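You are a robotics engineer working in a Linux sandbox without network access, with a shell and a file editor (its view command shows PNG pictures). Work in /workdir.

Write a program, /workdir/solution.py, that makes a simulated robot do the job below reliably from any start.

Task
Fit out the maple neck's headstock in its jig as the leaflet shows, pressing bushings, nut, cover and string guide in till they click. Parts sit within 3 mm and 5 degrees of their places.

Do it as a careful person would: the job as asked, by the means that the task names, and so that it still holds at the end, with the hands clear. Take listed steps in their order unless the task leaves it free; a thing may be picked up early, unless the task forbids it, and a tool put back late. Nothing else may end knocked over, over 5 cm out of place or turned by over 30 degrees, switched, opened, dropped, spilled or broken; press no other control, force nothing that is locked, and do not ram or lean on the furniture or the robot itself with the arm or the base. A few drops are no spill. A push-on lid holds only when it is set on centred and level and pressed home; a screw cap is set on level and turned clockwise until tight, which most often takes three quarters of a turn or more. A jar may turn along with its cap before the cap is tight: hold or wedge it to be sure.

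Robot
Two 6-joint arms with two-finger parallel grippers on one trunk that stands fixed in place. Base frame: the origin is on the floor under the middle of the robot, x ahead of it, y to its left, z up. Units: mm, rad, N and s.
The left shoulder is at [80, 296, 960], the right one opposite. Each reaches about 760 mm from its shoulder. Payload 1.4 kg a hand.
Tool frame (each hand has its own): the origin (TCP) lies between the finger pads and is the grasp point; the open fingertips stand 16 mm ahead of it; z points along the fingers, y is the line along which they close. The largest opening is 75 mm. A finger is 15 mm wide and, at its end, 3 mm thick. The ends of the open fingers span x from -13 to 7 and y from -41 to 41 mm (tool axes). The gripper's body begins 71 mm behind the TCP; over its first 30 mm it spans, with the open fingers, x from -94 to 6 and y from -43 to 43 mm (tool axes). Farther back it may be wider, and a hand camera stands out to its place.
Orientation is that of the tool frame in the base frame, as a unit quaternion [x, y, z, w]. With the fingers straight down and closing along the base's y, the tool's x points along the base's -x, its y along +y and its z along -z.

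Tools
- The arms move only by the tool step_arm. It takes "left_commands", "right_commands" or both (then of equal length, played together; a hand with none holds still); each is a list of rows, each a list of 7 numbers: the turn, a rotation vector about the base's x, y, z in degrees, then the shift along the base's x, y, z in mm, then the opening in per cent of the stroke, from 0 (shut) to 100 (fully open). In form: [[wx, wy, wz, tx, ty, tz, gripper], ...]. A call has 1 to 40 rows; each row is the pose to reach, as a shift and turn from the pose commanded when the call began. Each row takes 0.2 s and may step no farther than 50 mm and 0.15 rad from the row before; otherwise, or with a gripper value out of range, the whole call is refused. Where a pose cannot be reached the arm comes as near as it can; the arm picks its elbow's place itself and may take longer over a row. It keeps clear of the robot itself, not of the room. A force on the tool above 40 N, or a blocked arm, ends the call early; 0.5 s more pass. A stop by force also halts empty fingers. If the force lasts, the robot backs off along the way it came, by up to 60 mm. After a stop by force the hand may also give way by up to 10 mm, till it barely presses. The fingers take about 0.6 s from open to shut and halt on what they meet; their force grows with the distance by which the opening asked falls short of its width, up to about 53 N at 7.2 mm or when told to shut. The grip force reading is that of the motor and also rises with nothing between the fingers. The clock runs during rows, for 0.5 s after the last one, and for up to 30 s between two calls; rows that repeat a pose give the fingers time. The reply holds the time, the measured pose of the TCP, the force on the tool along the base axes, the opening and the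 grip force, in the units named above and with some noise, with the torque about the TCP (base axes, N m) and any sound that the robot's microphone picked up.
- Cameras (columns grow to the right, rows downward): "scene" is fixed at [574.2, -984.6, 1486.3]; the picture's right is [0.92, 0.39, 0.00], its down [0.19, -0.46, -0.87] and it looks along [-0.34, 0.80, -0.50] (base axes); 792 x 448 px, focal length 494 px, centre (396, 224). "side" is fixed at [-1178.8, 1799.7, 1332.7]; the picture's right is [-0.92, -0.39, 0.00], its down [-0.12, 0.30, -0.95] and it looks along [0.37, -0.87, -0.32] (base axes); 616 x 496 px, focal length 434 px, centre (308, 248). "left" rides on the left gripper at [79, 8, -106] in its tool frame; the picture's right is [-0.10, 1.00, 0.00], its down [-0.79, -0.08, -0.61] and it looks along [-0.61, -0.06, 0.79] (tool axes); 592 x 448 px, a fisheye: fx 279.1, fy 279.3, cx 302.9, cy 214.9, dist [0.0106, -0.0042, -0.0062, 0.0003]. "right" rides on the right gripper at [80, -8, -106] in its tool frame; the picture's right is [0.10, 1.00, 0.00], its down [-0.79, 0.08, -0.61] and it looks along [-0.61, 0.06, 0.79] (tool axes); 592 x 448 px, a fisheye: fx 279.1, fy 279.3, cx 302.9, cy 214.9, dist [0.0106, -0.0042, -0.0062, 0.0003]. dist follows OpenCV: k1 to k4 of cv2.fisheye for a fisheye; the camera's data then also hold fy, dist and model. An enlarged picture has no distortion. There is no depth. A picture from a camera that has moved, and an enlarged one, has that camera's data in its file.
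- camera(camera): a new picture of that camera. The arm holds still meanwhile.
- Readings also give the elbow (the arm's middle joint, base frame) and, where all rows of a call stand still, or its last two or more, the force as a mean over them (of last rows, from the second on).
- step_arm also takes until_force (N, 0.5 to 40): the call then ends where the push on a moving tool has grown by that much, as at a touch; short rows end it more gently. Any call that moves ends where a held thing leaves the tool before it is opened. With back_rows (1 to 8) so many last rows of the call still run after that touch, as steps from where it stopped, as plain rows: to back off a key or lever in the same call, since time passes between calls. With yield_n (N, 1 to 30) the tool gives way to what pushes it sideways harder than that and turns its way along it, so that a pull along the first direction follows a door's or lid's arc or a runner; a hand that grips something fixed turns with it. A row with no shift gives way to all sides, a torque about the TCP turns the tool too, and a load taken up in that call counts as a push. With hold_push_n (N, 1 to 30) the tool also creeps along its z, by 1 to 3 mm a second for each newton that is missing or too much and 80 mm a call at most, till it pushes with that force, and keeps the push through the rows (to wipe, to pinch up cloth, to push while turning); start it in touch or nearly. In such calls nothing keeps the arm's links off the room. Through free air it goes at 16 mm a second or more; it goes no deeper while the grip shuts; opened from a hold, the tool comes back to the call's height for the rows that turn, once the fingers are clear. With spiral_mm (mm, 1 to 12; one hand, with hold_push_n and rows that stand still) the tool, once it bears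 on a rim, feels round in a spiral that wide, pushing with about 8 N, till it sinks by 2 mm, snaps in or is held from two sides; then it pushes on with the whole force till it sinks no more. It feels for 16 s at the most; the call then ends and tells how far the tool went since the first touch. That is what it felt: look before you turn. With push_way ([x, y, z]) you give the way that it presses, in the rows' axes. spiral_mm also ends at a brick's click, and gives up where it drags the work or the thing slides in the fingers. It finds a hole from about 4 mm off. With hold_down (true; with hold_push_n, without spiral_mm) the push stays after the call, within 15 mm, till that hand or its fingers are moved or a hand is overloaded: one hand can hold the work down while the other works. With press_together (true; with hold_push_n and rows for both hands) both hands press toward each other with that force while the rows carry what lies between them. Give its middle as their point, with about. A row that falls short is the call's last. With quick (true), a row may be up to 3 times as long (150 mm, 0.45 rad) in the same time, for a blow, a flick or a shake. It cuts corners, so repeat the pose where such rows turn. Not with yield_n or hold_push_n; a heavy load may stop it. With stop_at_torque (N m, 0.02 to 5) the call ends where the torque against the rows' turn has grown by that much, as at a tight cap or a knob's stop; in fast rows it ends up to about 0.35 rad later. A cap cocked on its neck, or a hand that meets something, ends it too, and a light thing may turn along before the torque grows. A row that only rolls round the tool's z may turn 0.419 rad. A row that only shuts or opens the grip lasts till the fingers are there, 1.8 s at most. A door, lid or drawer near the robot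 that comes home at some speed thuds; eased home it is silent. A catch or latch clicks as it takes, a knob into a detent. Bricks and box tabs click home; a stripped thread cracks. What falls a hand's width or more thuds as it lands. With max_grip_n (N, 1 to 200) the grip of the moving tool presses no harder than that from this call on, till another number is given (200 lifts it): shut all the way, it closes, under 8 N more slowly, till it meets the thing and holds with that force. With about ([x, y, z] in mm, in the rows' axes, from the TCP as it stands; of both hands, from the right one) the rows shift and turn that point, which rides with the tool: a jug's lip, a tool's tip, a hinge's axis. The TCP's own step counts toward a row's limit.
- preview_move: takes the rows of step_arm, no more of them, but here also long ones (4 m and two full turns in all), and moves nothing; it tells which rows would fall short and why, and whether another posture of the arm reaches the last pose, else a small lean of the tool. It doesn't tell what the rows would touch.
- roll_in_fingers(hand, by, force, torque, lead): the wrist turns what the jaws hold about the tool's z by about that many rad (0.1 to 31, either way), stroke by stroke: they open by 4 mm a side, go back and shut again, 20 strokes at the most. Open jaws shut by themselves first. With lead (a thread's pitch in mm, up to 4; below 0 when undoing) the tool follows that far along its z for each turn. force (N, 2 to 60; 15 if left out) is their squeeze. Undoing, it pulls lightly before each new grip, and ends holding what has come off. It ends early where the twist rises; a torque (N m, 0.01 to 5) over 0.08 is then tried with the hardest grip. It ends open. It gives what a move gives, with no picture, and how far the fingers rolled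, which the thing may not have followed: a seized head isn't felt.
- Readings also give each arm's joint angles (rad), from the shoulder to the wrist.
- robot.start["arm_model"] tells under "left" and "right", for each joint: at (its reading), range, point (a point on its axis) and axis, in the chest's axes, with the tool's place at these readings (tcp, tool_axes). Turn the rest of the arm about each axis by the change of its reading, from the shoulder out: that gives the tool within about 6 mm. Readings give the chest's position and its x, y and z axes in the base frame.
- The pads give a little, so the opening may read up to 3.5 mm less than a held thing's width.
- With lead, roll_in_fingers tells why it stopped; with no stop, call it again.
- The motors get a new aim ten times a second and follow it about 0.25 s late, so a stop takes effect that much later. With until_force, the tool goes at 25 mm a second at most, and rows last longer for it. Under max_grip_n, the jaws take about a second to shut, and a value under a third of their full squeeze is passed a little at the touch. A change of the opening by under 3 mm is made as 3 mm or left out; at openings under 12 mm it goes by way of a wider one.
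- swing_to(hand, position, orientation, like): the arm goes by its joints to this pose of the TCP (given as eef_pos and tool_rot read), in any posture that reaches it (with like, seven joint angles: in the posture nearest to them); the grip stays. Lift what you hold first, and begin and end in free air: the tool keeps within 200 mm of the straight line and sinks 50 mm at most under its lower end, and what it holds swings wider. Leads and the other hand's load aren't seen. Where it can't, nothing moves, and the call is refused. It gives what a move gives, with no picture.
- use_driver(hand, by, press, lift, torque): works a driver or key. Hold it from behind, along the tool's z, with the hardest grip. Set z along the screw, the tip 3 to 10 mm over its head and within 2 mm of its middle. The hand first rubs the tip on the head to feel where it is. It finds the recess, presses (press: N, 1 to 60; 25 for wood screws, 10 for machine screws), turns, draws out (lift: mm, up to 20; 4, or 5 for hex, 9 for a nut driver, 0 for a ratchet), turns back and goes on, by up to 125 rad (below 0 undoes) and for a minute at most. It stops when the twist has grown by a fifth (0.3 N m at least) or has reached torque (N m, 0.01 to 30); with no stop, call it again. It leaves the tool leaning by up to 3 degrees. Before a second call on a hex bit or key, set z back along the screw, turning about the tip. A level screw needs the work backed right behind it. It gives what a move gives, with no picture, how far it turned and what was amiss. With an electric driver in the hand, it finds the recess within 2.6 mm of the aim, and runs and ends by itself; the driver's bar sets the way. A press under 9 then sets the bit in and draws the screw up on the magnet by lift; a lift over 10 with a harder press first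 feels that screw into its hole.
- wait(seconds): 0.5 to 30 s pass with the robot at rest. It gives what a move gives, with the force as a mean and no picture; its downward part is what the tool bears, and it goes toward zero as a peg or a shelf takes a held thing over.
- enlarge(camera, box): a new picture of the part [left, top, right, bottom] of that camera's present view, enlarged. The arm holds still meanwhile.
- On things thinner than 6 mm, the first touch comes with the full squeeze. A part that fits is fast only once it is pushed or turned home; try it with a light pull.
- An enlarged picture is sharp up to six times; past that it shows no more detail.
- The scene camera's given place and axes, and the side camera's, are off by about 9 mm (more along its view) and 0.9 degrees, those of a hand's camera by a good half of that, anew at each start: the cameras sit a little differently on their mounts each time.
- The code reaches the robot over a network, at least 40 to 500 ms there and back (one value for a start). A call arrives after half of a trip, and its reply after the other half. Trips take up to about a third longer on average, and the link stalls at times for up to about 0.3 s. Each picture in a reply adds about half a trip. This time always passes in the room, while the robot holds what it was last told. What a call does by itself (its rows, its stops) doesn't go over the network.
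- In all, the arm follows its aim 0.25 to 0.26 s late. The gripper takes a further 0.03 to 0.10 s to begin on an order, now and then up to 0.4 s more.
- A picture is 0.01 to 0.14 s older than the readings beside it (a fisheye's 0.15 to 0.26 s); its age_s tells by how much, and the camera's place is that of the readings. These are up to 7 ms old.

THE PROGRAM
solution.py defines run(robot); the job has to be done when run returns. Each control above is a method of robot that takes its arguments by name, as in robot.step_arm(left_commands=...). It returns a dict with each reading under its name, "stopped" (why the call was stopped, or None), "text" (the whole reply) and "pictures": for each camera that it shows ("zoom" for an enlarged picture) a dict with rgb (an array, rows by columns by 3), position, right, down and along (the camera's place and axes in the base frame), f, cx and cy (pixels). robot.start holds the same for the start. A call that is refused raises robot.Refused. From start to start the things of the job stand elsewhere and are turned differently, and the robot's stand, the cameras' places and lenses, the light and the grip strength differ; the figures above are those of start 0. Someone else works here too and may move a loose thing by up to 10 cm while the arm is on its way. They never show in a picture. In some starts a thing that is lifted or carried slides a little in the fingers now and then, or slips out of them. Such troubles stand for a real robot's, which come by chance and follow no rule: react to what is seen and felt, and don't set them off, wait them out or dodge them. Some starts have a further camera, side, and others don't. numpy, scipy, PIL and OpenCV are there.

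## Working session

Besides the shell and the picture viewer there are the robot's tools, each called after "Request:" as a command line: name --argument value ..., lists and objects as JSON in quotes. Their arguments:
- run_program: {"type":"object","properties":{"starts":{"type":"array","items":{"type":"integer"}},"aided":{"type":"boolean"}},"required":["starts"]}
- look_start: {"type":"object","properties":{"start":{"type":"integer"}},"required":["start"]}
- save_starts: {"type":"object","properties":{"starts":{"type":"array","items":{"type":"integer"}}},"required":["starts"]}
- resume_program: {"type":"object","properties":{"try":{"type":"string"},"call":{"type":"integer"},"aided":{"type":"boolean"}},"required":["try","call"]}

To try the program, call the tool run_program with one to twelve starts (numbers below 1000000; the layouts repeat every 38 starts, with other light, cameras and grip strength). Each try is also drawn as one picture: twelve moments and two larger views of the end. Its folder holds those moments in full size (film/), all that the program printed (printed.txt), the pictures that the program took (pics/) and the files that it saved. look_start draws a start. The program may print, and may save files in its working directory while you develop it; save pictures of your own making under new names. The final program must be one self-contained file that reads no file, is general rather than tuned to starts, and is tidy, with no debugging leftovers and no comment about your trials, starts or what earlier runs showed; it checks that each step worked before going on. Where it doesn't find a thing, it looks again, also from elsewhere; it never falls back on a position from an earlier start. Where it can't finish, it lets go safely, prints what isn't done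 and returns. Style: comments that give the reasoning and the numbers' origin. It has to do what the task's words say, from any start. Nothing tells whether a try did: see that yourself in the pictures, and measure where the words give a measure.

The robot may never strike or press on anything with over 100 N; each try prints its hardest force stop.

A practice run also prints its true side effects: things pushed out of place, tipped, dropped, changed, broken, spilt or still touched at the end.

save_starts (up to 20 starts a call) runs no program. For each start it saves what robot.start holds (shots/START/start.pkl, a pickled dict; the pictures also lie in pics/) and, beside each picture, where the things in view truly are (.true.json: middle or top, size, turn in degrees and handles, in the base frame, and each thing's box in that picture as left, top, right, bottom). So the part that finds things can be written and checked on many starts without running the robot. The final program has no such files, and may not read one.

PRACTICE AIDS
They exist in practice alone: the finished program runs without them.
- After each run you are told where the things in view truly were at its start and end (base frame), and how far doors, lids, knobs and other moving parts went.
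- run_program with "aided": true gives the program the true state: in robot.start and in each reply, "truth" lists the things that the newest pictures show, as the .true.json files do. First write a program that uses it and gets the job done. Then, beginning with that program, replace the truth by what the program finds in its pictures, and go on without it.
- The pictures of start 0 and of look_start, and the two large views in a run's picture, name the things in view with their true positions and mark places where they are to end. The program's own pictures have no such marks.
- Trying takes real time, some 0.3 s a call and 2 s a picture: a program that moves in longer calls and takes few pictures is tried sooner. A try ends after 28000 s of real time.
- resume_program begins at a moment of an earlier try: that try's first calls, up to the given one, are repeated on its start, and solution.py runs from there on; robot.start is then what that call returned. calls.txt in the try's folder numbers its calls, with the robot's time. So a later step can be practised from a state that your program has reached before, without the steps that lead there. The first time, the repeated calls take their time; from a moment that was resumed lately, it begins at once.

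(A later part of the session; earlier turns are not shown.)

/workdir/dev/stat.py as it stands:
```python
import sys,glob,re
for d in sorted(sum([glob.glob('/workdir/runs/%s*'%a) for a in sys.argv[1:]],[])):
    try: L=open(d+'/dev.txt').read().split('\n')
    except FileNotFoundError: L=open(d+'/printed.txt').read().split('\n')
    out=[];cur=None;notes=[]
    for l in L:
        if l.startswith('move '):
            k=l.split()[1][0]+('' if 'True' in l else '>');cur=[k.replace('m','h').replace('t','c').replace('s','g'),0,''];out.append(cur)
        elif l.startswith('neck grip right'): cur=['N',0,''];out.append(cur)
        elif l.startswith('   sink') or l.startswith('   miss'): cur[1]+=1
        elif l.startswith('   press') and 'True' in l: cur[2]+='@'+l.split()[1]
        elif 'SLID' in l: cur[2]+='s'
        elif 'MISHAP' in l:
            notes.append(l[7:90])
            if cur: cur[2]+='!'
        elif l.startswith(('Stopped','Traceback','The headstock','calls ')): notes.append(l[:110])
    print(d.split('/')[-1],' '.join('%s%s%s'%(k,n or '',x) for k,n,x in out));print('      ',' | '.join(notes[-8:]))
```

Request:
run_program --starts '[0,1,2,3,4,6,7,8]' --aided true

```text
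start 0: the program ran to its end; ended at 663 s after 329 calls; force stops 0; side effects: none; picture: runs/036_start0/film.png
truly, at the start (base frame, mm): fretted maple neck middle [406.0, 137.0, 753.0], turned -90.0 degrees; gold machine head middle [500.0, 94.0, 760.0], turned -75.0 degrees; gold machine head middle [508.0, 4.0, 760.0], turned -113.0 degrees; gold machine head middle [575.0, -28.0, 760.0], turned 179.0 degrees; gold machine head middle [534.0, -140.0, 760.0], turned -105.0 degrees; gold machine head middle [704.0, -242.0, 760.0], turned -175.0 degrees; gold machine head middle [530.0, -186.0, 760.0], turned 97.0 degrees; gold bushing middle [537.0, 444.0, 757.0], turned -85.0 degrees; gold bushing middle [525.0, 413.0, 757.0], turned -90.0 degrees; gold bushing middle [525.0, 376.0, 757.0], turned -90.0 degrees; gold bushing middle [535.0, 343.0, 757.0], turned -84.0 degrees; gold bushing middle [523.0, 311.0, 757.0], turned -77.0 degrees; gold bushing middle [514.0, 262.0, 757.0], turned -92.0 degrees; truss rod cover middle [525.0, 215.0, 753.0], turned -90.0 degrees; silver string guide middle [525.0, 173.0, 753.0], turned -90.0 degrees; white string nut middle [525.0, 137.0, 757.0], turned -90.0 degrees
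truly, at the end (base frame, mm): fretted maple neck middle [392.0, 127.0, 753.0], turned -90.0 degrees; gold machine head middle [659.0, -153.0, 777.0], turned -90.0 degrees; gold machine head middle [659.0, -191.0, 777.0], turned -90.0 degrees; gold machine head middle [591.0, -153.0, 777.0], turned 90.0 degrees; gold machine head middle [659.0, -115.0, 777.0], turned -90.0 degrees; gold machine head middle [591.0, -191.0, 777.0], turned 91.0 degrees; gold machine head middle [591.0, -115.0, 777.0], turned 90.0 degrees; gold bushing middle [537.0, 444.0, 757.0], turned -85.0 degrees; gold bushing middle [525.0, 413.0, 757.0], turned -90.0 degrees; gold bushing middle [525.0, 376.0, 757.0], turned -90.0 degrees; gold bushing middle [535.0, 343.0, 757.0], turned -84.0 degrees; gold bushing middle [523.0, 311.0, 757.0], turned -77.0 degrees; gold bushing middle [514.0, 262.0, 757.0], turned -92.0 degrees; truss rod cover middle [525.0, 215.0, 753.0], turned -90.0 degrees; silver string guide middle [525.0, 173.0, 753.0], turned -90.0 degrees; white string nut middle [525.0, 137.0, 757.0], turned -90.0 degrees
Stopped: the neck does not go onto the jig. Not done: the neck, the bushings, the nut, the truss rod cover, the string guide
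calls 329 pics 111 real 353 s cpu 49 s

start 1: the program ran to its end; ended at 1391 s after 686 calls; force stops 0; side effects: none; picture: runs/036_start1/film.png
truly, at the start (base frame, mm): fretted maple neck middle [375.0, -33.0, 753.0], turned -88.0 degrees; gold machine head middle [459.0, -73.0, 760.0], turned 143.0 degrees; gold machine head middle [493.0, -153.0, 760.0], turned -99.0 degrees; gold machine head middle [466.0, -207.0, 760.0], turned -97.0 degrees; gold machine head middle [499.0, -258.0, 760.0], turned -122.0 degrees; gold machine head middle [639.0, -431.0, 760.0], turned 34.0 degrees; gold machine head middle [481.0, -359.0, 760.0], turned -99.0 degrees; gold bushing middle [465.0, 310.0, 757.0], turned -96.0 degrees; gold bushing middle [464.0, 259.0, 757.0], turned -92.0 degrees; gold bushing middle [483.0, 220.0, 757.0], turned 16.0 degrees; gold bushing middle [475.0, 189.0, 757.0], turned -90.0 degrees; gold bushing middle [463.0, 145.0, 757.0], turned -84.0 degrees; gold bushing middle [475.0, 115.0, 757.0], turned -90.0 degrees; truss rod cover middle [475.0, 65.0, 753.0], turned -90.0 degrees; silver string guide middle [475.0, 23.0, 753.0], turned -90.0 degrees
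truly, at the end (base frame, mm): fretted maple neck middle [574.0, -47.0, 784.0], turned -90.0 degrees; gold machine head middle [541.0, -265.0, 777.0], turned 90.0 degrees; gold machine head middle [609.0, -341.0, 777.0], turned -90.0 degrees; gold machine head middle [609.0, -302.0, 777.0], turned -90.0 degrees; gold machine head middle [541.0, -302.0, 777.0], turned 90.0 degrees; gold machine head middle [541.0, -340.0, 777.0], turned 90.0 degrees; gold machine head middle [609.0, -265.0, 777.0], turned -90.0 degrees; gold bushing middle [554.0, -302.0, 783.0], turned -143.0 degrees; gold bushing middle [596.0, -340.0, 783.0], turned 118.0 degrees; gold bushing middle [554.0, -264.0, 783.0], turned 1.0 degrees; gold bushing middle [554.0, -340.0, 783.0], turned -119.0 degrees; gold bushing middle [596.0, -302.0, 783.0], turned -146.0 degrees; gold bushing middle [596.0, -264.0, 783.0], turned -151.0 degrees; truss rod cover middle [575.0, -226.0, 783.0], turned -90.0 degrees; silver string guide middle [575.0, -283.0, 786.0], turned -135.0 degrees; white string nut middle [575.0, -187.0, 797.0], turned -90.0 degrees
The headstock is fitted out.
calls 686 pics 142 real 770 s cpu 63 s

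start 2: the program ran to its end; ended at 695 s after 397 calls; force stops 0; side effects: none; picture: runs/036_start2/film.png
truly, at the start (base frame, mm): fretted maple neck middle [417.0, -57.0, 753.0], turned -92.0 degrees; gold machine head middle [565.0, 137.0, 760.0], turned 175.0 degrees; gold machine head middle [543.0, -101.0, 760.0], turned 167.0 degrees; gold machine head middle [512.0, -13.0, 760.0], turned -131.0 degrees; gold machine head middle [555.0, -394.0, 760.0], turned -144.0 degrees; gold machine head middle [543.0, -184.0, 760.0], turned 16.0 degrees; gold machine head middle [536.0, -269.0, 760.0], turned 109.0 degrees; gold bushing middle [511.0, 359.0, 757.0], turned -85.0 degrees; gold bushing middle [531.0, 308.0, 757.0], turned -77.0 degrees; gold bushing middle [526.0, 269.0, 757.0], turned -88.0 degrees; gold bushing middle [525.0, 239.0, 757.0], turned -90.0 degrees; gold bushing middle [535.0, 207.0, 757.0], turned -81.0 degrees; gold bushing middle [528.0, 157.0, 757.0], turned -87.0 degrees; truss rod cover middle [525.0, 115.0, 753.0], turned -90.0 degrees; silver string guide middle [525.0, 73.0, 753.0], turned -90.0 degrees; white string nut middle [525.0, 37.0, 757.0], turned -90.0 degrees
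truly, at the end (base frame, mm): fretted maple neck middle [567.0, -13.0, 782.0], turned -95.0 degrees; gold machine head middle [581.0, -291.0, 775.0], turned 91.0 degrees; gold machine head middle [584.0, -253.0, 776.0], turned 91.0 degrees; gold machine head middle [659.0, -253.0, 777.0], turned -90.0 degrees; gold machine head middle [659.0, -215.0, 777.0], turned -90.0 degrees; gold machine head middle [659.0, -291.0, 777.0], turned -91.0 degrees; gold machine head middle [586.0, -215.0, 776.0], turned 90.0 degrees; gold bushing middle [511.0, 359.0, 757.0], turned -85.0 degrees; gold bushing middle [531.0, 308.0, 757.0], turned -77.0 degrees; gold bushing middle [526.0, 269.0, 757.0], turned -88.0 degrees; gold bushing middle [525.0, 239.0, 757.0], turned -90.0 degrees; gold bushing middle [535.0, 207.0, 757.0], turned -81.0 degrees; gold bushing middle [528.0, 157.0, 757.0], turned -87.0 degrees; truss rod cover middle [525.0, 115.0, 753.0], turned -90.0 degrees; silver string guide middle [525.0, 73.0, 753.0], turned -90.0 degrees; white string nut middle [525.0, 37.0, 757.0], turned -90.0 degrees
Stopped: the neck is not made out. Not done: the neck, the bushings, the nut, the truss rod cover, the string guide
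calls 397 pics 186 real 434 s cpu 78 s

start 3: the program ran to its end; ended at 1734 s after 1031 calls; force stops 0; side effects: none; picture: runs/036_start3/film.png
truly, at the start (base frame, mm): fretted maple neck middle [415.0, 17.0, 753.0], turned -91.0 degrees; gold machine head middle [540.0, -34.0, 760.0], turned -6.0 degrees; gold machine head middle [502.0, -92.0, 760.0], turned -88.0 degrees; gold machine head middle [507.0, -156.0, 760.0], turned -99.0 degrees; gold machine head middle [531.0, -198.0, 760.0], turned -89.0 degrees; gold machine head middle [550.0, -254.0, 760.0], turned -53.0 degrees; gold machine head middle [515.0, -380.0, 760.0], turned 90.0 degrees; gold bushing middle [512.0, 362.0, 757.0], turned -92.0 degrees; gold bushing middle [523.0, 326.0, 757.0], turned -98.0 degrees; gold bushing middle [530.0, 295.0, 757.0], turned -95.0 degrees; gold bushing middle [525.0, 239.0, 757.0], turned -89.0 degrees; gold bushing middle [514.0, 202.0, 757.0], turned -96.0 degrees; gold bushing middle [533.0, 168.0, 757.0], turned -83.0 degrees; truss rod cover middle [525.0, 115.0, 753.0], turned -90.0 degrees; silver string guide middle [525.0, 73.0, 753.0], turned -90.0 degrees; white string nut middle [525.0, 37.0, 757.0], turned -90.0 degrees
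truly, at the end (base frame, mm): fretted maple neck middle [413.0, 19.0, 753.0], turned -90.0 degrees; gold machine head middle [591.0, -253.0, 777.0], turned 90.0 degrees; gold machine head middle [659.0, -291.0, 777.0], turned -90.0 degrees; gold machine head middle [659.0, -253.0, 777.0], turned -90.0 degrees; gold machine head middle [659.0, -215.0, 777.0], turned -90.0 degrees; gold machine head middle [591.0, -291.0, 777.0], turned 90.0 degrees; gold machine head middle [591.0, -215.0, 777.0], turned 90.0 degrees; gold bushing middle [512.0, 362.0, 757.0], turned -92.0 degrees; gold bushing middle [523.0, 326.0, 757.0], turned -98.0 degrees; gold bushing middle [530.0, 295.0, 757.0], turned -95.0 degrees; gold bushing middle [525.0, 239.0, 757.0], turned -89.0 degrees; gold bushing middle [514.0, 202.0, 757.0], turned -96.0 degrees; gold bushing middle [533.0, 168.0, 757.0], turned -83.0 degrees; truss rod cover middle [525.0, 115.0, 753.0], turned -90.0 degrees; silver string guide middle [525.0, 73.0, 753.0], turned -90.0 degrees; white string nut middle [525.0, 37.0, 757.0], turned -90.0 degrees
Stopped: not every machine head stays in its place. Not done: the neck, the bushings, the nut, the truss rod cover, the string guide
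calls 1031 pics 268 real 895 s cpu 100 s

start 4: the program ran to its end; ended at 1472 s after 895 calls; force stops 0; side effects: none; picture: runs/036_start4/film.png
truly, at the start (base frame, mm): fretted maple neck middle [380.0, 52.0, 753.0], turned -90.0 degrees; gold machine head middle [493.0, 11.0, 760.0], turned 142.0 degrees; gold machine head middle [469.0, -43.0, 760.0], turned -100.0 degrees; gold machine head middle [463.0, -97.0, 760.0], turned -88.0 degrees; gold machine head middle [312.0, -87.0, 760.0], turned 175.0 degrees; gold machine head middle [419.0, -328.0, 760.0], turned 145.0 degrees; gold machine head middle [474.0, -198.0, 760.0], turned 96.0 degrees; gold bushing middle [483.0, 404.0, 757.0], turned -85.0 degrees; gold bushing middle [476.0, 371.0, 757.0], turned -101.0 degrees; gold bushing middle [483.0, 320.0, 757.0], turned -92.0 degrees; gold bushing middle [475.0, 289.0, 757.0], turned -90.0 degrees; gold bushing middle [487.0, 255.0, 757.0], turned -93.0 degrees; gold bushing middle [475.0, 215.0, 757.0], turned -90.0 degrees; truss rod cover middle [475.0, 165.0, 753.0], turned -90.0 degrees; silver string guide middle [475.0, 123.0, 753.0], turned -90.0 degrees; white string nut middle [475.0, 87.0, 757.0], turned -90.0 degrees
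truly, at the end (base frame, mm): fretted maple neck middle [575.0, 53.0, 784.0], turned -90.0 degrees; gold machine head middle [541.0, -241.0, 777.0], turned 90.0 degrees; gold machine head middle [609.0, -203.0, 777.0], turned -90.0 degrees; gold machine head middle [609.0, -165.0, 777.0], turned -90.0 degrees; gold machine head middle [541.0, -203.0, 777.0], turned 90.0 degrees; gold machine head middle [609.0, -241.0, 777.0], turned -90.0 degrees; gold machine head middle [541.0, -165.0, 777.0], turned 90.0 degrees; gold bushing middle [596.0, -164.0, 783.0], turned -158.0 degrees; gold bushing middle [554.0, -240.0, 783.0], turned 126.0 degrees; gold bushing middle [554.0, -202.0, 783.0], turned -167.0 degrees; gold bushing middle [596.0, -240.0, 783.0], turned 165.0 degrees; gold bushing middle [554.0, -164.0, 783.0], turned -164.0 degrees; truss rod cover middle [475.0, 165.0, 753.0], turned -90.0 degrees; silver string guide middle [475.0, 123.0, 753.0], turned -90.0 degrees; white string nut middle [571.0, -87.0, 797.0], turned -90.0 degrees; black lead middle [390.0, -445.0, 743.0]
Stopped: the nut lies where the hands cannot take it. Not done: the nut, the truss rod cover, the string guide
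calls 895 pics 199 real 891 s cpu 84 s

start 6: the program ran to its end; ended at 851 s after 417 calls; force stops 0; side effects: none; picture: runs/036_start6/film.png
truly, at the start (base frame, mm): fretted maple neck middle [424.0, -28.0, 753.0], turned -93.0 degrees; gold machine head middle [522.0, 28.0, 760.0], turned 149.0 degrees; gold machine head middle [536.0, -42.0, 760.0], turned -130.0 degrees; gold machine head middle [535.0, -105.0, 760.0], turned -87.0 degrees; gold machine head middle [522.0, -143.0, 760.0], turned -82.0 degrees; gold machine head middle [605.0, -316.0, 760.0], turned -76.0 degrees; gold machine head middle [535.0, -246.0, 760.0], turned 132.0 degrees; gold bushing middle [517.0, 399.0, 757.0], turned -92.0 degrees; gold bushing middle [511.0, 366.0, 757.0], turned -92.0 degrees; gold bushing middle [532.0, 325.0, 757.0], turned -93.0 degrees; gold bushing middle [525.0, 289.0, 757.0], turned -90.0 degrees; gold bushing middle [525.0, 252.0, 757.0], turned -90.0 degrees; gold bushing middle [513.0, 219.0, 757.0], turned -86.0 degrees; truss rod cover middle [525.0, 165.0, 753.0], turned -90.0 degrees; white string nut middle [525.0, 87.0, 757.0], turned -90.0 degrees
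truly, at the end (base frame, mm): fretted maple neck middle [431.0, -22.0, 753.0], turned -92.0 degrees; gold machine head middle [591.0, -202.0, 777.0], turned 90.0 degrees; gold machine head middle [591.0, -241.0, 777.0], turned 90.0 degrees; gold machine head middle [659.0, -165.0, 777.0], turned -90.0 degrees; gold machine head middle [659.0, -203.0, 777.0], turned -90.0 degrees; gold machine head middle [659.0, -241.0, 777.0], turned -90.0 degrees; gold machine head middle [591.0, -165.0, 777.0], turned 90.0 degrees; gold bushing middle [517.0, 399.0, 757.0], turned -92.0 degrees; gold bushing middle [511.0, 366.0, 757.0], turned -92.0 degrees; gold bushing middle [532.0, 325.0, 757.0], turned -93.0 degrees; gold bushing middle [525.0, 289.0, 757.0], turned -90.0 degrees; gold bushing middle [525.0, 252.0, 757.0], turned -90.0 degrees; gold bushing middle [513.0, 219.0, 757.0], turned -86.0 degrees; truss rod cover middle [525.0, 165.0, 753.0], turned -90.0 degrees; silver string guide middle [525.0, 123.0, 753.0], turned -90.0 degrees; white string nut middle [525.0, 87.0, 757.0], turned -90.0 degrees
Stopped: the neck does not go onto the jig. Not done: the neck, the bushings, the nut, the truss rod cover, the string guide
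calls 417 pics 130 real 457 s cpu 49 s

start 7: the program crashed; ended at 459 s after 235 calls; force stops 0; side effects: none; picture: runs/036_start7/film.png
truly, at the start (base frame, mm): fretted maple neck middle [356.0, -10.0, 753.0], turned -90.0 degrees; gold machine head middle [440.0, -75.0, 760.0], turned 11.0 degrees; gold machine head middle [441.0, 4.0, 760.0], turned 75.0 degrees; gold machine head middle [433.0, -139.0, 760.0], turned -82.0 degrees; gold machine head middle [464.0, -190.0, 760.0], turned 115.0 degrees; gold machine head middle [460.0, -272.0, 760.0], turned 10.0 degrees; gold machine head middle [528.0, -369.0, 760.0], turned -35.0 degrees; gold bushing middle [465.0, 355.0, 757.0], turned -84.0 degrees; gold bushing middle [469.0, 321.0, 757.0], turned -104.0 degrees; gold bushing middle [466.0, 274.0, 757.0], turned -90.0 degrees; gold bushing middle [475.0, 239.0, 757.0], turned -90.0 degrees; gold bushing middle [487.0, 208.0, 757.0], turned -89.0 degrees; gold bushing middle [481.0, 157.0, 757.0], turned -86.0 degrees; truss rod cover middle [475.0, 115.0, 753.0], turned -90.0 degrees; silver string guide middle [475.0, 73.0, 753.0], turned -90.0 degrees; white string nut middle [475.0, 37.0, 757.0], turned -90.0 degrees
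truly, at the end (base frame, mm): fretted maple neck middle [358.0, -4.0, 753.0], turned -89.0 degrees; gold machine head middle [609.0, -291.0, 777.0], turned -90.0 degrees; gold machine head middle [541.0, -253.0, 777.0], turned 90.0 degrees; gold machine head middle [609.0, -215.0, 777.0], turned -90.0 degrees; gold machine head middle [541.0, -214.0, 777.0], turned 90.0 degrees; gold machine head middle [541.0, -291.0, 777.0], turned 90.0 degrees; gold machine head middle [609.0, -253.0, 777.0], turned -90.0 degrees; gold bushing middle [465.0, 355.0, 757.0], turned -84.0 degrees; gold bushing middle [475.0, 239.0, 757.0], turned -90.0 degrees; gold bushing middle [487.0, 208.0, 757.0], turned -89.0 degrees; gold bushing middle [481.0, 157.0, 757.0], turned -86.0 degrees; truss rod cover middle [475.0, 115.0, 753.0], turned -90.0 degrees; silver string guide middle [475.0, 73.0, 753.0], turned -90.0 degrees; white string nut middle [475.0, 37.0, 757.0], turned -90.0 degrees; black lead middle [390.0, -495.0, 743.0]; red lead middle [475.0, -496.0, 743.0]
Stopped: the right arm cannot reach [ 374. -241.  840.]. Not done: the neck, the bushings, the nut, the truss rod cover, the string guide
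calls 235 pics 78 real 246 s cpu 27 s
Traceback (most recent call last):
  File "solution.py", line 1870, in run
    try: _run(rec)
         ~~~~^^^^^
  File "solution.py", line 1807, in run
    job.finish()
    ~~~~~~~~~~^^
  File "solution.py", line 1785, in finish
    self.park()
    ~~~~~~~~~^^
  File "solution.py", line 1124, in park
    arm.travel(self.rest_pose(arm), CRUISE + 18)
    ~~~~~~~~~~^^^^^^^^^^^^^^^^^^^^^^^^^^^^^^^^^^
  File "solution.py", line 709, in travel
    aims = self.aims(self.way_to(goal, height))
                     ~~~~~~~~~~~^^^^^^^^^^^^^^
  File "solution.py", line 683, in way_to
    up, down = self.line(here, above[0], 15), self.line(above[1], goal, 15)
               ~~~~~~~~~^^^^^^^^^^^^^^^^^^^^
  File "solution.py", line 677, in line
    return self.through(between(start, goal, step))
           ~~~~~~~~~~~~^^^^^^^^^^^^^^^^^^^^^^^^^^^^
  File "solution.py", line 673, in through
    raise Failure(f'the {self.side} arm cannot reach {poses[-1][:3, 3].round()}')
<run_path>.Failure: the right arm cannot reach [ 374. -241.  840.]

start 8: the program ran to its end; ended at 1052 s after 605 calls; force stops 0; side effects: none; picture: runs/036_start8/film.png
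truly, at the start (base frame, mm): fretted maple neck middle [273.0, -46.0, 753.0], turned -90.0 degrees; gold machine head middle [366.0, -180.0, 760.0], turned -64.0 degrees; gold machine head middle [350.0, -118.0, 760.0], turned -170.0 degrees; gold machine head middle [296.0, -419.0, 760.0], turned 89.0 degrees; gold machine head middle [363.0, -255.0, 760.0], turned -81.0 degrees; gold machine head middle [373.0, -324.0, 760.0], turned -87.0 degrees; gold machine head middle [515.0, -427.0, 760.0], turned 115.0 degrees; gold bushing middle [385.0, 303.0, 757.0], turned -98.0 degrees; gold bushing middle [364.0, 261.0, 757.0], turned -93.0 degrees; gold bushing middle [375.0, 226.0, 757.0], turned -90.0 degrees; gold bushing middle [363.0, 193.0, 757.0], turned -85.0 degrees; gold bushing middle [383.0, 149.0, 757.0], turned -78.0 degrees; gold bushing middle [375.0, 115.0, 757.0], turned -90.0 degrees; truss rod cover middle [375.0, 65.0, 753.0], turned -90.0 degrees; silver string guide middle [375.0, 23.0, 753.0], turned -90.0 degrees; white string nut middle [375.0, -13.0, 757.0], turned -90.0 degrees
truly, at the end (base frame, mm): fretted maple neck middle [474.0, -47.0, 784.0], turned -90.0 degrees; gold machine head middle [509.0, -303.0, 777.0], turned -90.0 degrees; gold machine head middle [441.0, -341.0, 777.0], turned 90.0 degrees; gold machine head middle [441.0, -265.0, 777.0], turned 90.0 degrees; gold machine head middle [509.0, -265.0, 777.0], turned -90.0 degrees; gold machine head middle [509.0, -341.0, 777.0], turned -90.0 degrees; gold machine head middle [441.0, -303.0, 777.0], turned 90.0 degrees; gold bushing middle [454.0, -302.0, 783.0], turned 114.0 degrees; gold bushing middle [454.0, -340.0, 783.0], turned 133.0 degrees; gold bushing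 middle [496.0, -340.0, 783.0], turned -135.0 degrees; gold bushing middle [496.0, -302.0, 783.0], turned -99.0 degrees; gold bushing middle [454.0, -264.0, 783.0], turned -93.0 degrees; gold bushing middle [496.0, -264.0, 783.0], turned -105.0 degrees; truss rod cover middle [474.0, -226.0, 783.0], turned -90.0 degrees; silver string guide middle [475.0, -283.0, 786.0], turned -135.0 degrees; white string nut middle [474.0, -187.0, 797.0], turned -90.0 degrees
The headstock is fitted out.
calls 605 pics 128 real 616 s cpu 52 s
```

```bash
cd /workdir; wc -l dev/src/*.py; ls runs | tail -20; python3 dev/stat.py 036
```

```text
   95 dev/src/a_geom.py
  163 dev/src/b_shapes.py
  195 dev/src/c_vision.py
  361 dev/src/d_arm.py
  288 dev/src/e_world.py
  167 dev/src/f_job.py
  254 dev/src/g_hands.py
  174 dev/src/h_neck.py
  112 dev/src/i_run.py
 1809 total
027_start5
028_start5
029_start5
030_start5
031_start5
032_start5
033_start5
034_start5
035_start0
035_start11
035_start5
035_start7
036_start0
036_start1
036_start2
036_start3
036_start4
036_start6
036_start7
036_start8
036_start0 h1 h1 h1s h1s h1 h1 N! N! N! N!
       the neck is not at the right hand | the neck is not at the right hand | the neck is not at the right hand | the neck is not at the right hand | Stopped: the neck does not go onto the jig. Not done: the neck, the bushings, the nut, the truss rod cover, th | calls 329 pics 111 real 353 s cpu 49 s
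036_start1 h1 h1 h1 h1 h1 h1 N19 b1@17 b1@21 b> b1@17 b> b1@17 b> b1@21 b> b1@17 n n1@17 c1@13 g1
       The headstock is fitted out. | calls 686 pics 142 real 770 s cpu 63 s
036_start2 h1s h1 h1 h1 h1s h> h1 N1! N!
       the right arm cannot reach [ 633. -119.  837.] | a move was stopped: stopped in row 10 (right hand): the held thing left the tool; t | Stopped: the neck is not made out. Not done: the neck, the bushings, the nut, the truss rod cover, the string  | calls 397 pics 186 real 434 s cpu 78 s
036_start3 h1 h1 h1! h4s!s h1 h1 h1 h1 h1s h1s N9! h3 h3s N! h2 h! h2s h2s! h1s h4ss h3s h3s h3ss h2 h! h! h! h! h! h! h! h! h! h! h4 h2 h1s
       the machine head is no longer where it was | the machine head is no longer where it was | the machine head is no longer where it was | the machine head is no longer where it was | the machine head is no longer where it was | the machine head is no longer where it was | Stopped: not every machine head stays in its place. Not done: the neck, the bushings, the nut, the truss rod c | calls 1031 pics 268 real 895 s cpu 100 s
036_start4 h1 h1 h1 h1 h1 h1 N37! N27 b> b1@17 b> b1@25 b> b1@21 b> b1@17 b> b1@17 b> b1@21 n1! n
       the neck is not at the right hand | a move was stopped: stopped in row 3 (right hand): the arm was blocked (hand on som | Stopped: the nut lies where the hands cannot take it. Not done: the nut, the truss rod cover, the string guide | calls 895 pics 199 real 891 s cpu 84 s
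036_start6 h1 h1 h1 h1! h! h6s h1s h1 N! N3! N! N3!
       the machine head is not home | the machine head is no longer where it was | the neck is not at the right hand | the neck is not at the right hand | the neck is not at the right hand | the neck is not at the right hand | Stopped: the neck does not go onto the jig. Not done: the neck, the bushings, the nut, the truss rod cover, th | calls 417 pics 130 real 457 s cpu 49 s
036_start7 h1 h1 h1 h1 h1 h1 N1!
       the right arm cannot reach [ 597. -123.  839.] | Stopped: the right arm cannot reach [ 374. -241.  840.]. Not done: the neck, the bushings, the nut, the truss  | calls 235 pics 78 real 246 s cpu 27 s
036_start8 h1 h1 h1 h1 h1 h1 N7 b2@21 b1@17 b1@17 b1@21 b> b2@21 b> b1@17 n1@17 c1@17 g1@13
       The headstock is fitted out. | calls 605 pics 128 real 616 s cpu 52 s
```

```bash
cd /workdir; cat dev/src/a_geom.py dev/src/b_shapes.py
```

```text
"""Fit out a guitar neck's headstock in its jig."""
import dataclasses
import functools
import itertools

import cv2
import numpy as np
from scipy.spatial import ConvexHull
from scipy.spatial.transform import Rotation


class Failure(Exception):
    """A step did not work."""


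# --------------------------------------------------------------------------- poses (4 x 4)

def pose(place=(0, 0, 0), turn=(0, 0, 0)):
    T = np.eye(4)
    T[:3, :3] = cv2.Rodrigues(np.array(turn, float))[0]
    T[:3, 3] = place
    return T


def shift(x=0.0, y=0.0, z=0.0):
    return pose((x, y, z))


def spin(x=0.0, y=0.0, z=0.0):
    """A turn about the origin, from a rotation vector in degrees."""
    return pose(turn=np.radians([x, y, z]))


def raised(T, height):
    return shift(z=height) @ T


def nudge(six):
    return pose(six[:3], six[3:6])


def six_of(T):
    return np.r_[T[:3, 3], Rotation.from_matrix(T[:3, :3]).as_rotvec()]


def inv(T):
    U = np.eye(4)
    U[:3, :3] = T[:3, :3].T
    U[:3, 3] = -T[:3, 3] @ T[:3, :3]
    return U


def carry(T, points):
    return np.asarray(points, float) @ T[:3, :3].T + T[:3, 3]


def gap(A, B):
    """The shift and the turn, both in base axes, that lead from pose(s) A to pose(s) B."""
    way = B[..., :3, 3] - A[..., :3, 3]
    turn = Rotation.from_matrix((B[..., :3, :3] @ np.swapaxes(A[..., :3, :3], -1, -2)).reshape(-1, 3, 3))
    return np.concatenate([way, turn.as_rotvec().reshape(way.shape)], -1)


def between(A, B, step=20.0, count=None):
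    """Evenly spaced poses on the straight way from A (left out) to B."""
    way = gap(A, B)
    count = count or int(max(norm(way[:3]) / step, norm(way[3:]) / 0.1)) + 1
    poses = []
    for part in np.arange(1, count + 1) / count:
        T = pose(turn=part * way[3:]) @ A
        T[:3, 3] = A[:3, 3] + part * way[:3]
        poses.append(T)
    return poses


def norm(v):
    return np.linalg.norm(v, axis=-1)


def unit(v):
    return v / np.maximum(norm(v), 1e-9)[..., None]


def yaw_of(T):
    return np.degrees(np.arctan2(T[1, 0], T[0, 0]))


def lean_of(T):
    """The angle between the pose's z axis and the vertical, in degrees."""
    return np.degrees(np.arccos(np.clip(T[2, 2], -1, 1)))


def wrap(degrees, period=360):
    return (degrees + period / 2) % period - period / 2


# --------------------------------------------------------------------------- shapes
# A tone says how the inside of an edge differs from its outside: (lighter, yellower).
GOLD, WHITE, STEEL, BLACK = (-0.2, 1.0), (0.6, -0.8), (0.0, -1.0), (-0.8, -0.6)
LIGHTER, DARKER, ANY = (1.0, 0.0), (-1.0, 0.0), (0.0, 0.0)


def trace(corners, step, closed=True):
    """Points about `step` apart along a polygon, with the direction of travel at each."""
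    corners = np.array(corners, float)
    if closed:
        corners = np.vstack([corners, corners[:1]])
    legs = np.diff(corners, axis=0)
    ends = np.cumsum(norm(legs))
    count = max(2, int(ends[-1] / step))
    at = (np.arange(count) + 0.5) * ends[-1] / count
    leg = np.searchsorted(ends, at)
    way = unit(legs[leg])
    return corners[leg + 1] - way * (ends[leg] - at)[:, None], way


def mark(corners, tone, step=1.0, closed=True):
    """An edge drawn on a level face, running anticlockwise as seen from above."""
    return *trace(corners, step, closed), tone


def ring(x, y, z, radius, count=32):
    angle = np.arange(count) * 2 * np.pi / count
    return np.c_[x + radius * np.cos(angle), y + radius * np.sin(angle), np.full(count, z)]


def oblong(x, y, z, size_x, size_y):
    return [(x + i * size_x / 2, y + j * size_y / 2, z) for i, j in ((-1, -1), (1, -1), (1, 1), (-1, 1))]


def lathe(*profile):
    """Points of a body of revolution about z, from (radius, height) pairs."""
    return np.vstack([ring(0, 0, z, radius) for radius, z in profile])


def block(low, high, radius=0.0):
    """Points of a box whose edges are rounded with this radius."""
    corners = np.array(list(itertools.product(*zip(np.add(low, radius), np.subtract(high, radius)))))
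    ball = unit(np.array([v for v in itertools.product((-2, -1, 0, 1, 2), repeat=3) if 2 in np.abs(v)], float))
    return (corners[:, None] + radius * ball).reshape(-1, 3)


class Solid:
    """A convex body."""

    def __init__(self, points, tone=ANY):
        hull = ConvexHull(points)
        self.points = hull.points[hull.vertices]
        self.planes = np.unique(hull.equations.round(3), axis=0)
        self.tone = tone

    def outline(self, eye, step):
        """Its silhouette from `eye`, running anticlockwise as seen from there."""
        ahead = unit(self.points.mean(0) - eye)
        right = unit(np.cross(ahead, (0.3, 0.5, 0.81)))
        rays = self.points - eye
        flat = np.c_[rays @ right, rays @ np.cross(right, ahead)] / (rays @ ahead)[:, None]
        return trace(self.points[cv2.convexHull(1000 * flat.astype('f4'), returnPoints=False).ravel()], step)

    def crossed(self, eye, points):
        """How far along each ray from `eye` (1 is at its point) the body begins; inf on a miss."""
        height = self.planes[:, :3] @ eye + self.planes[:, 3]
        rate = (points - eye) @ self.planes[:, :3].T
        at = -height / np.where(np.abs(rate) < 1e-9, 1e-9, rate)
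        enter, leave = np.where(rate < 0, at, 0).max(1), np.where(rate >= 0, at, np.inf).min(1)
        return np.where(enter < leave, enter, np.inf)


class Shape:
    """Convex solids, of which the silhouette shows (a point every `step` mm), and marks.

    `bulk` lists the convex bodies that the hand must keep clear of, where these are not the solids.
    """

    def __init__(self, solids=(), marks=(), step=1.0, bulk=None):
        self.solids, self.marks, self.step = list(solids), list(marks), step
        self.bulk = [np.array(body, float) for body in bulk or [solid.points for solid in self.solids]]
        self.points = np.vstack([solid.points for solid in self.solids] + [edge[0] for edge in self.marks])

    def edges(self, eye):
        """Points, directions and tones of the edges seen from `eye` (in the shape's own frame)."""
        found = list(self.marks)
        for solid in self.solids:
            points, way = solid.outline(eye, self.step)
            keep = np.ones(len(points), bool)
            for other in self.solids:
                if other is not solid:
                    # An edge in front of a solid of its own colour shows as little as a hidden one.
                    keep &= other.crossed(eye, points) > (1e9 if other.tone == solid.tone else 1)
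            found.append((points[keep], way[keep], solid.tone))
        return (np.vstack([f[0] for f in found]), np.vstack([f[1] for f in found]),
                np.vstack([np.tile(f[2], (len(f[0]), 1)) for f in found]))


def colour_all(tone, *bodies):
    return [Solid(points, tone) for points in bodies]


# All sizes below were measured from enlarged pictures, in mm. Heights count from the bench's top,
# which the calibration holds at BENCH.
BENCH = 740.0

# Neck: the origin lies on its underside, below the middle pair of holes; y points to the heel.
HEADSTOCK, FRETBOARD, NUT_END, HEEL = 14.0, 26.0, 118.0, 578.0
HOLES = [(x, y) for x in (-21, 21) for y in (-38, 0, 38)]
GUIDE_HOLE, COVER_SLOT, NUT_SLOT = (0, 19), (0, 76), (0, 114.7)
FRETS = NUT_END + 648 * (1 - 2 ** (-np.arange(20) / 12))
DOTS = [(x, FRETS[n - 1:n + 1].mean()) for n in (3, 5, 7, 9, 12, 15, 17, 19) for x in ((-11, 11) if n == 12 else (0,))]
RIM = [(12, -68), (28, -63), (34, -52), (36, 58)]
NECK = Shape(
    [Solid([(side * half, y, z) for side in (-1, 1) for half, y in ((21.5, NUT_END), (29, HEEL))
            for z in (20.5, FRETBOARD)], BLACK)],
    [mark(ring(x, y, HEADSTOCK, 5.1), DARKER) for x, y in HOLES]
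    + [mark(ring(*GUIDE_HOLE, HEADSTOCK, 2.25), DARKER), mark(oblong(*COVER_SLOT, HEADSTOCK, 8.8, 16.7), DARKER),
       mark([(x, y, HEADSTOCK) for x, y in [(-x, y) for x, y in RIM[::-1]] + RIM], ANY, 3.0, closed=False)]
    + [mark(ring(x, y, FRETBOARD + 0.3, 2.93), LIGHTER, 0.7) for x, y in DOTS], step=5.0,
    bulk=[block((-36, -68, 0), (36, 94, HEADSTOCK)), block((-23, 102, 0), (23, 111, 24.6)),
          block((-26, NUT_END, 0), (26, 350, FRETBOARD)), block((-29, 350, 0), (29, HEEL, FRETBOARD))])
HEADSTOCK_BODY = Shape([Solid([(side * x, y, z) for side in (-1, 1) for x, y in RIM + [(22, NUT_END)] for z in (0, HEADSTOCK)])])

# Jig: the origin lies on the bench, below the middle of the plate; y points to the cradle.
PLATE, POCKET, NECK_SEAT = 22.0, 17.0, 30.0
JIG = Shape(marks=[mark(oblong(x, y, PLATE, 22.9, 18.9), ANY, 1.5) for x, y in HOLES]
            + [mark(oblong(0, 0, PLATE, 80, 120), WHITE, 2.0)],
            bulk=[block((-40, -62, 0), (40, 580, 10)), block((-40, -60, 0), (40, 60, PLATE)),
                  block((-40, 508, 0), (40, 568, 42))]
            # The leaflet's stand leans away behind the jig.
            + [block((65 + 0.55 * z, -20, 0), (400, 540, z + 40)) for z in range(0, 320, 40)])
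CRADLE = Shape(marks=[mark(oblong(x, 538, 42, 8, 60), ANY, 1.5) for x in (-35.5, 35.5)])  # in the jig's frame

# Rack: the origin lies on the bench, below the cover's place. It stands beside the jig.
RACK_TOP, RACK_BY_JIG = 12.0, shift(-100, 368)
PINS = [(0, 50 + 37 * k) for k in range(6)]
RACK = Shape(marks=[mark(oblong(0, 80, RACK_TOP, 40, 350), ANY, 2.0)],
             bulk=[block((-20, -95, 0), (20, 255, RACK_TOP))] + [ring(x, y, RACK_TOP + 6, 2.5, 8) for x, y in PINS])

# Loose parts: the origin is the middle of the underside.
HEAD = Shape(colour_all(GOLD, block((-10.8, -8.8, 0), (10.8, 8.8, 13), 1.5), lathe((2.9, 12), (2.9, 39.2), (2.1, 40)),
                        carry(shift(z=9) @ spin(y=90), lathe((2.4, 10), (2.4, 26))))
             + [Solid(block((23, -9, 6), (37, 9, 12), 2.9), WHITE)], step=0.8)
POST = Shape(colour_all(GOLD, lathe((2.9, 12), (2.9, 39.2), (2.1, 40))), [mark(ring(0, 0, 40, 2.1), ANY, 0.4)], step=0.4)
BUSHING = Shape(colour_all(GOLD, lathe((7.1, 6.4), (7.1, 10.2), (6.6, 10.7)), lathe((4.4, 0), (4.75, 0.4), (4.75, 6.9))),
                [mark(ring(0, 0, 10.7, 3.7), ANY, 0.5)], step=0.4)
NUT = Shape([Solid(block((-21.5, -3, 0), (21.5, 3, 10.8), 0.7), WHITE)], step=0.6)
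COVER = Shape(colour_all(BLACK, block((-12, -15, 7.3), (12, 15, 11), 0.8), block((-4, -8, 0), (4, 8, 7.8), 0.4)), step=0.6)
GUIDE = Shape(colour_all(ANY, lathe((6, 13.5), (6, 17.5), (4.5, 19)), lathe((3.5, 8), (3.5, 14)), lathe((2, 0), (2, 8.5))),
              [mark(ring(0, 0, 19, 4.5), ANY, 0.4)], step=0.4)

# Gripper, in the tool's frame. A finger's sections: z, from and to in x, from and to beyond the opening.
FINGER = [(14.3, -7.4, 5.85, 0, 2.8), (-12.4, -28.2, 5.7, 0.45, 7.6), (-46.7, -51.1, 5.9, 2.5, 21.6), (-72, -80, 6, 2.5, 33)]
PALM = Shape([Solid(block((-94, -48, -130), (8, 48, -58)))])


@functools.lru_cache(64)
def fingers(opening):
    sections = [[[(x, side * (opening / 2 + y), z) for x in (x0, x1) for y in (y0, y1)] for z, x0, x1, y0, y1 in FINGER]
                for side in (-1, 1)]
    return Shape([Solid(a + b, DARKER) for finger in sections for a, b in zip(finger, finger[1:])], step=0.7)
```

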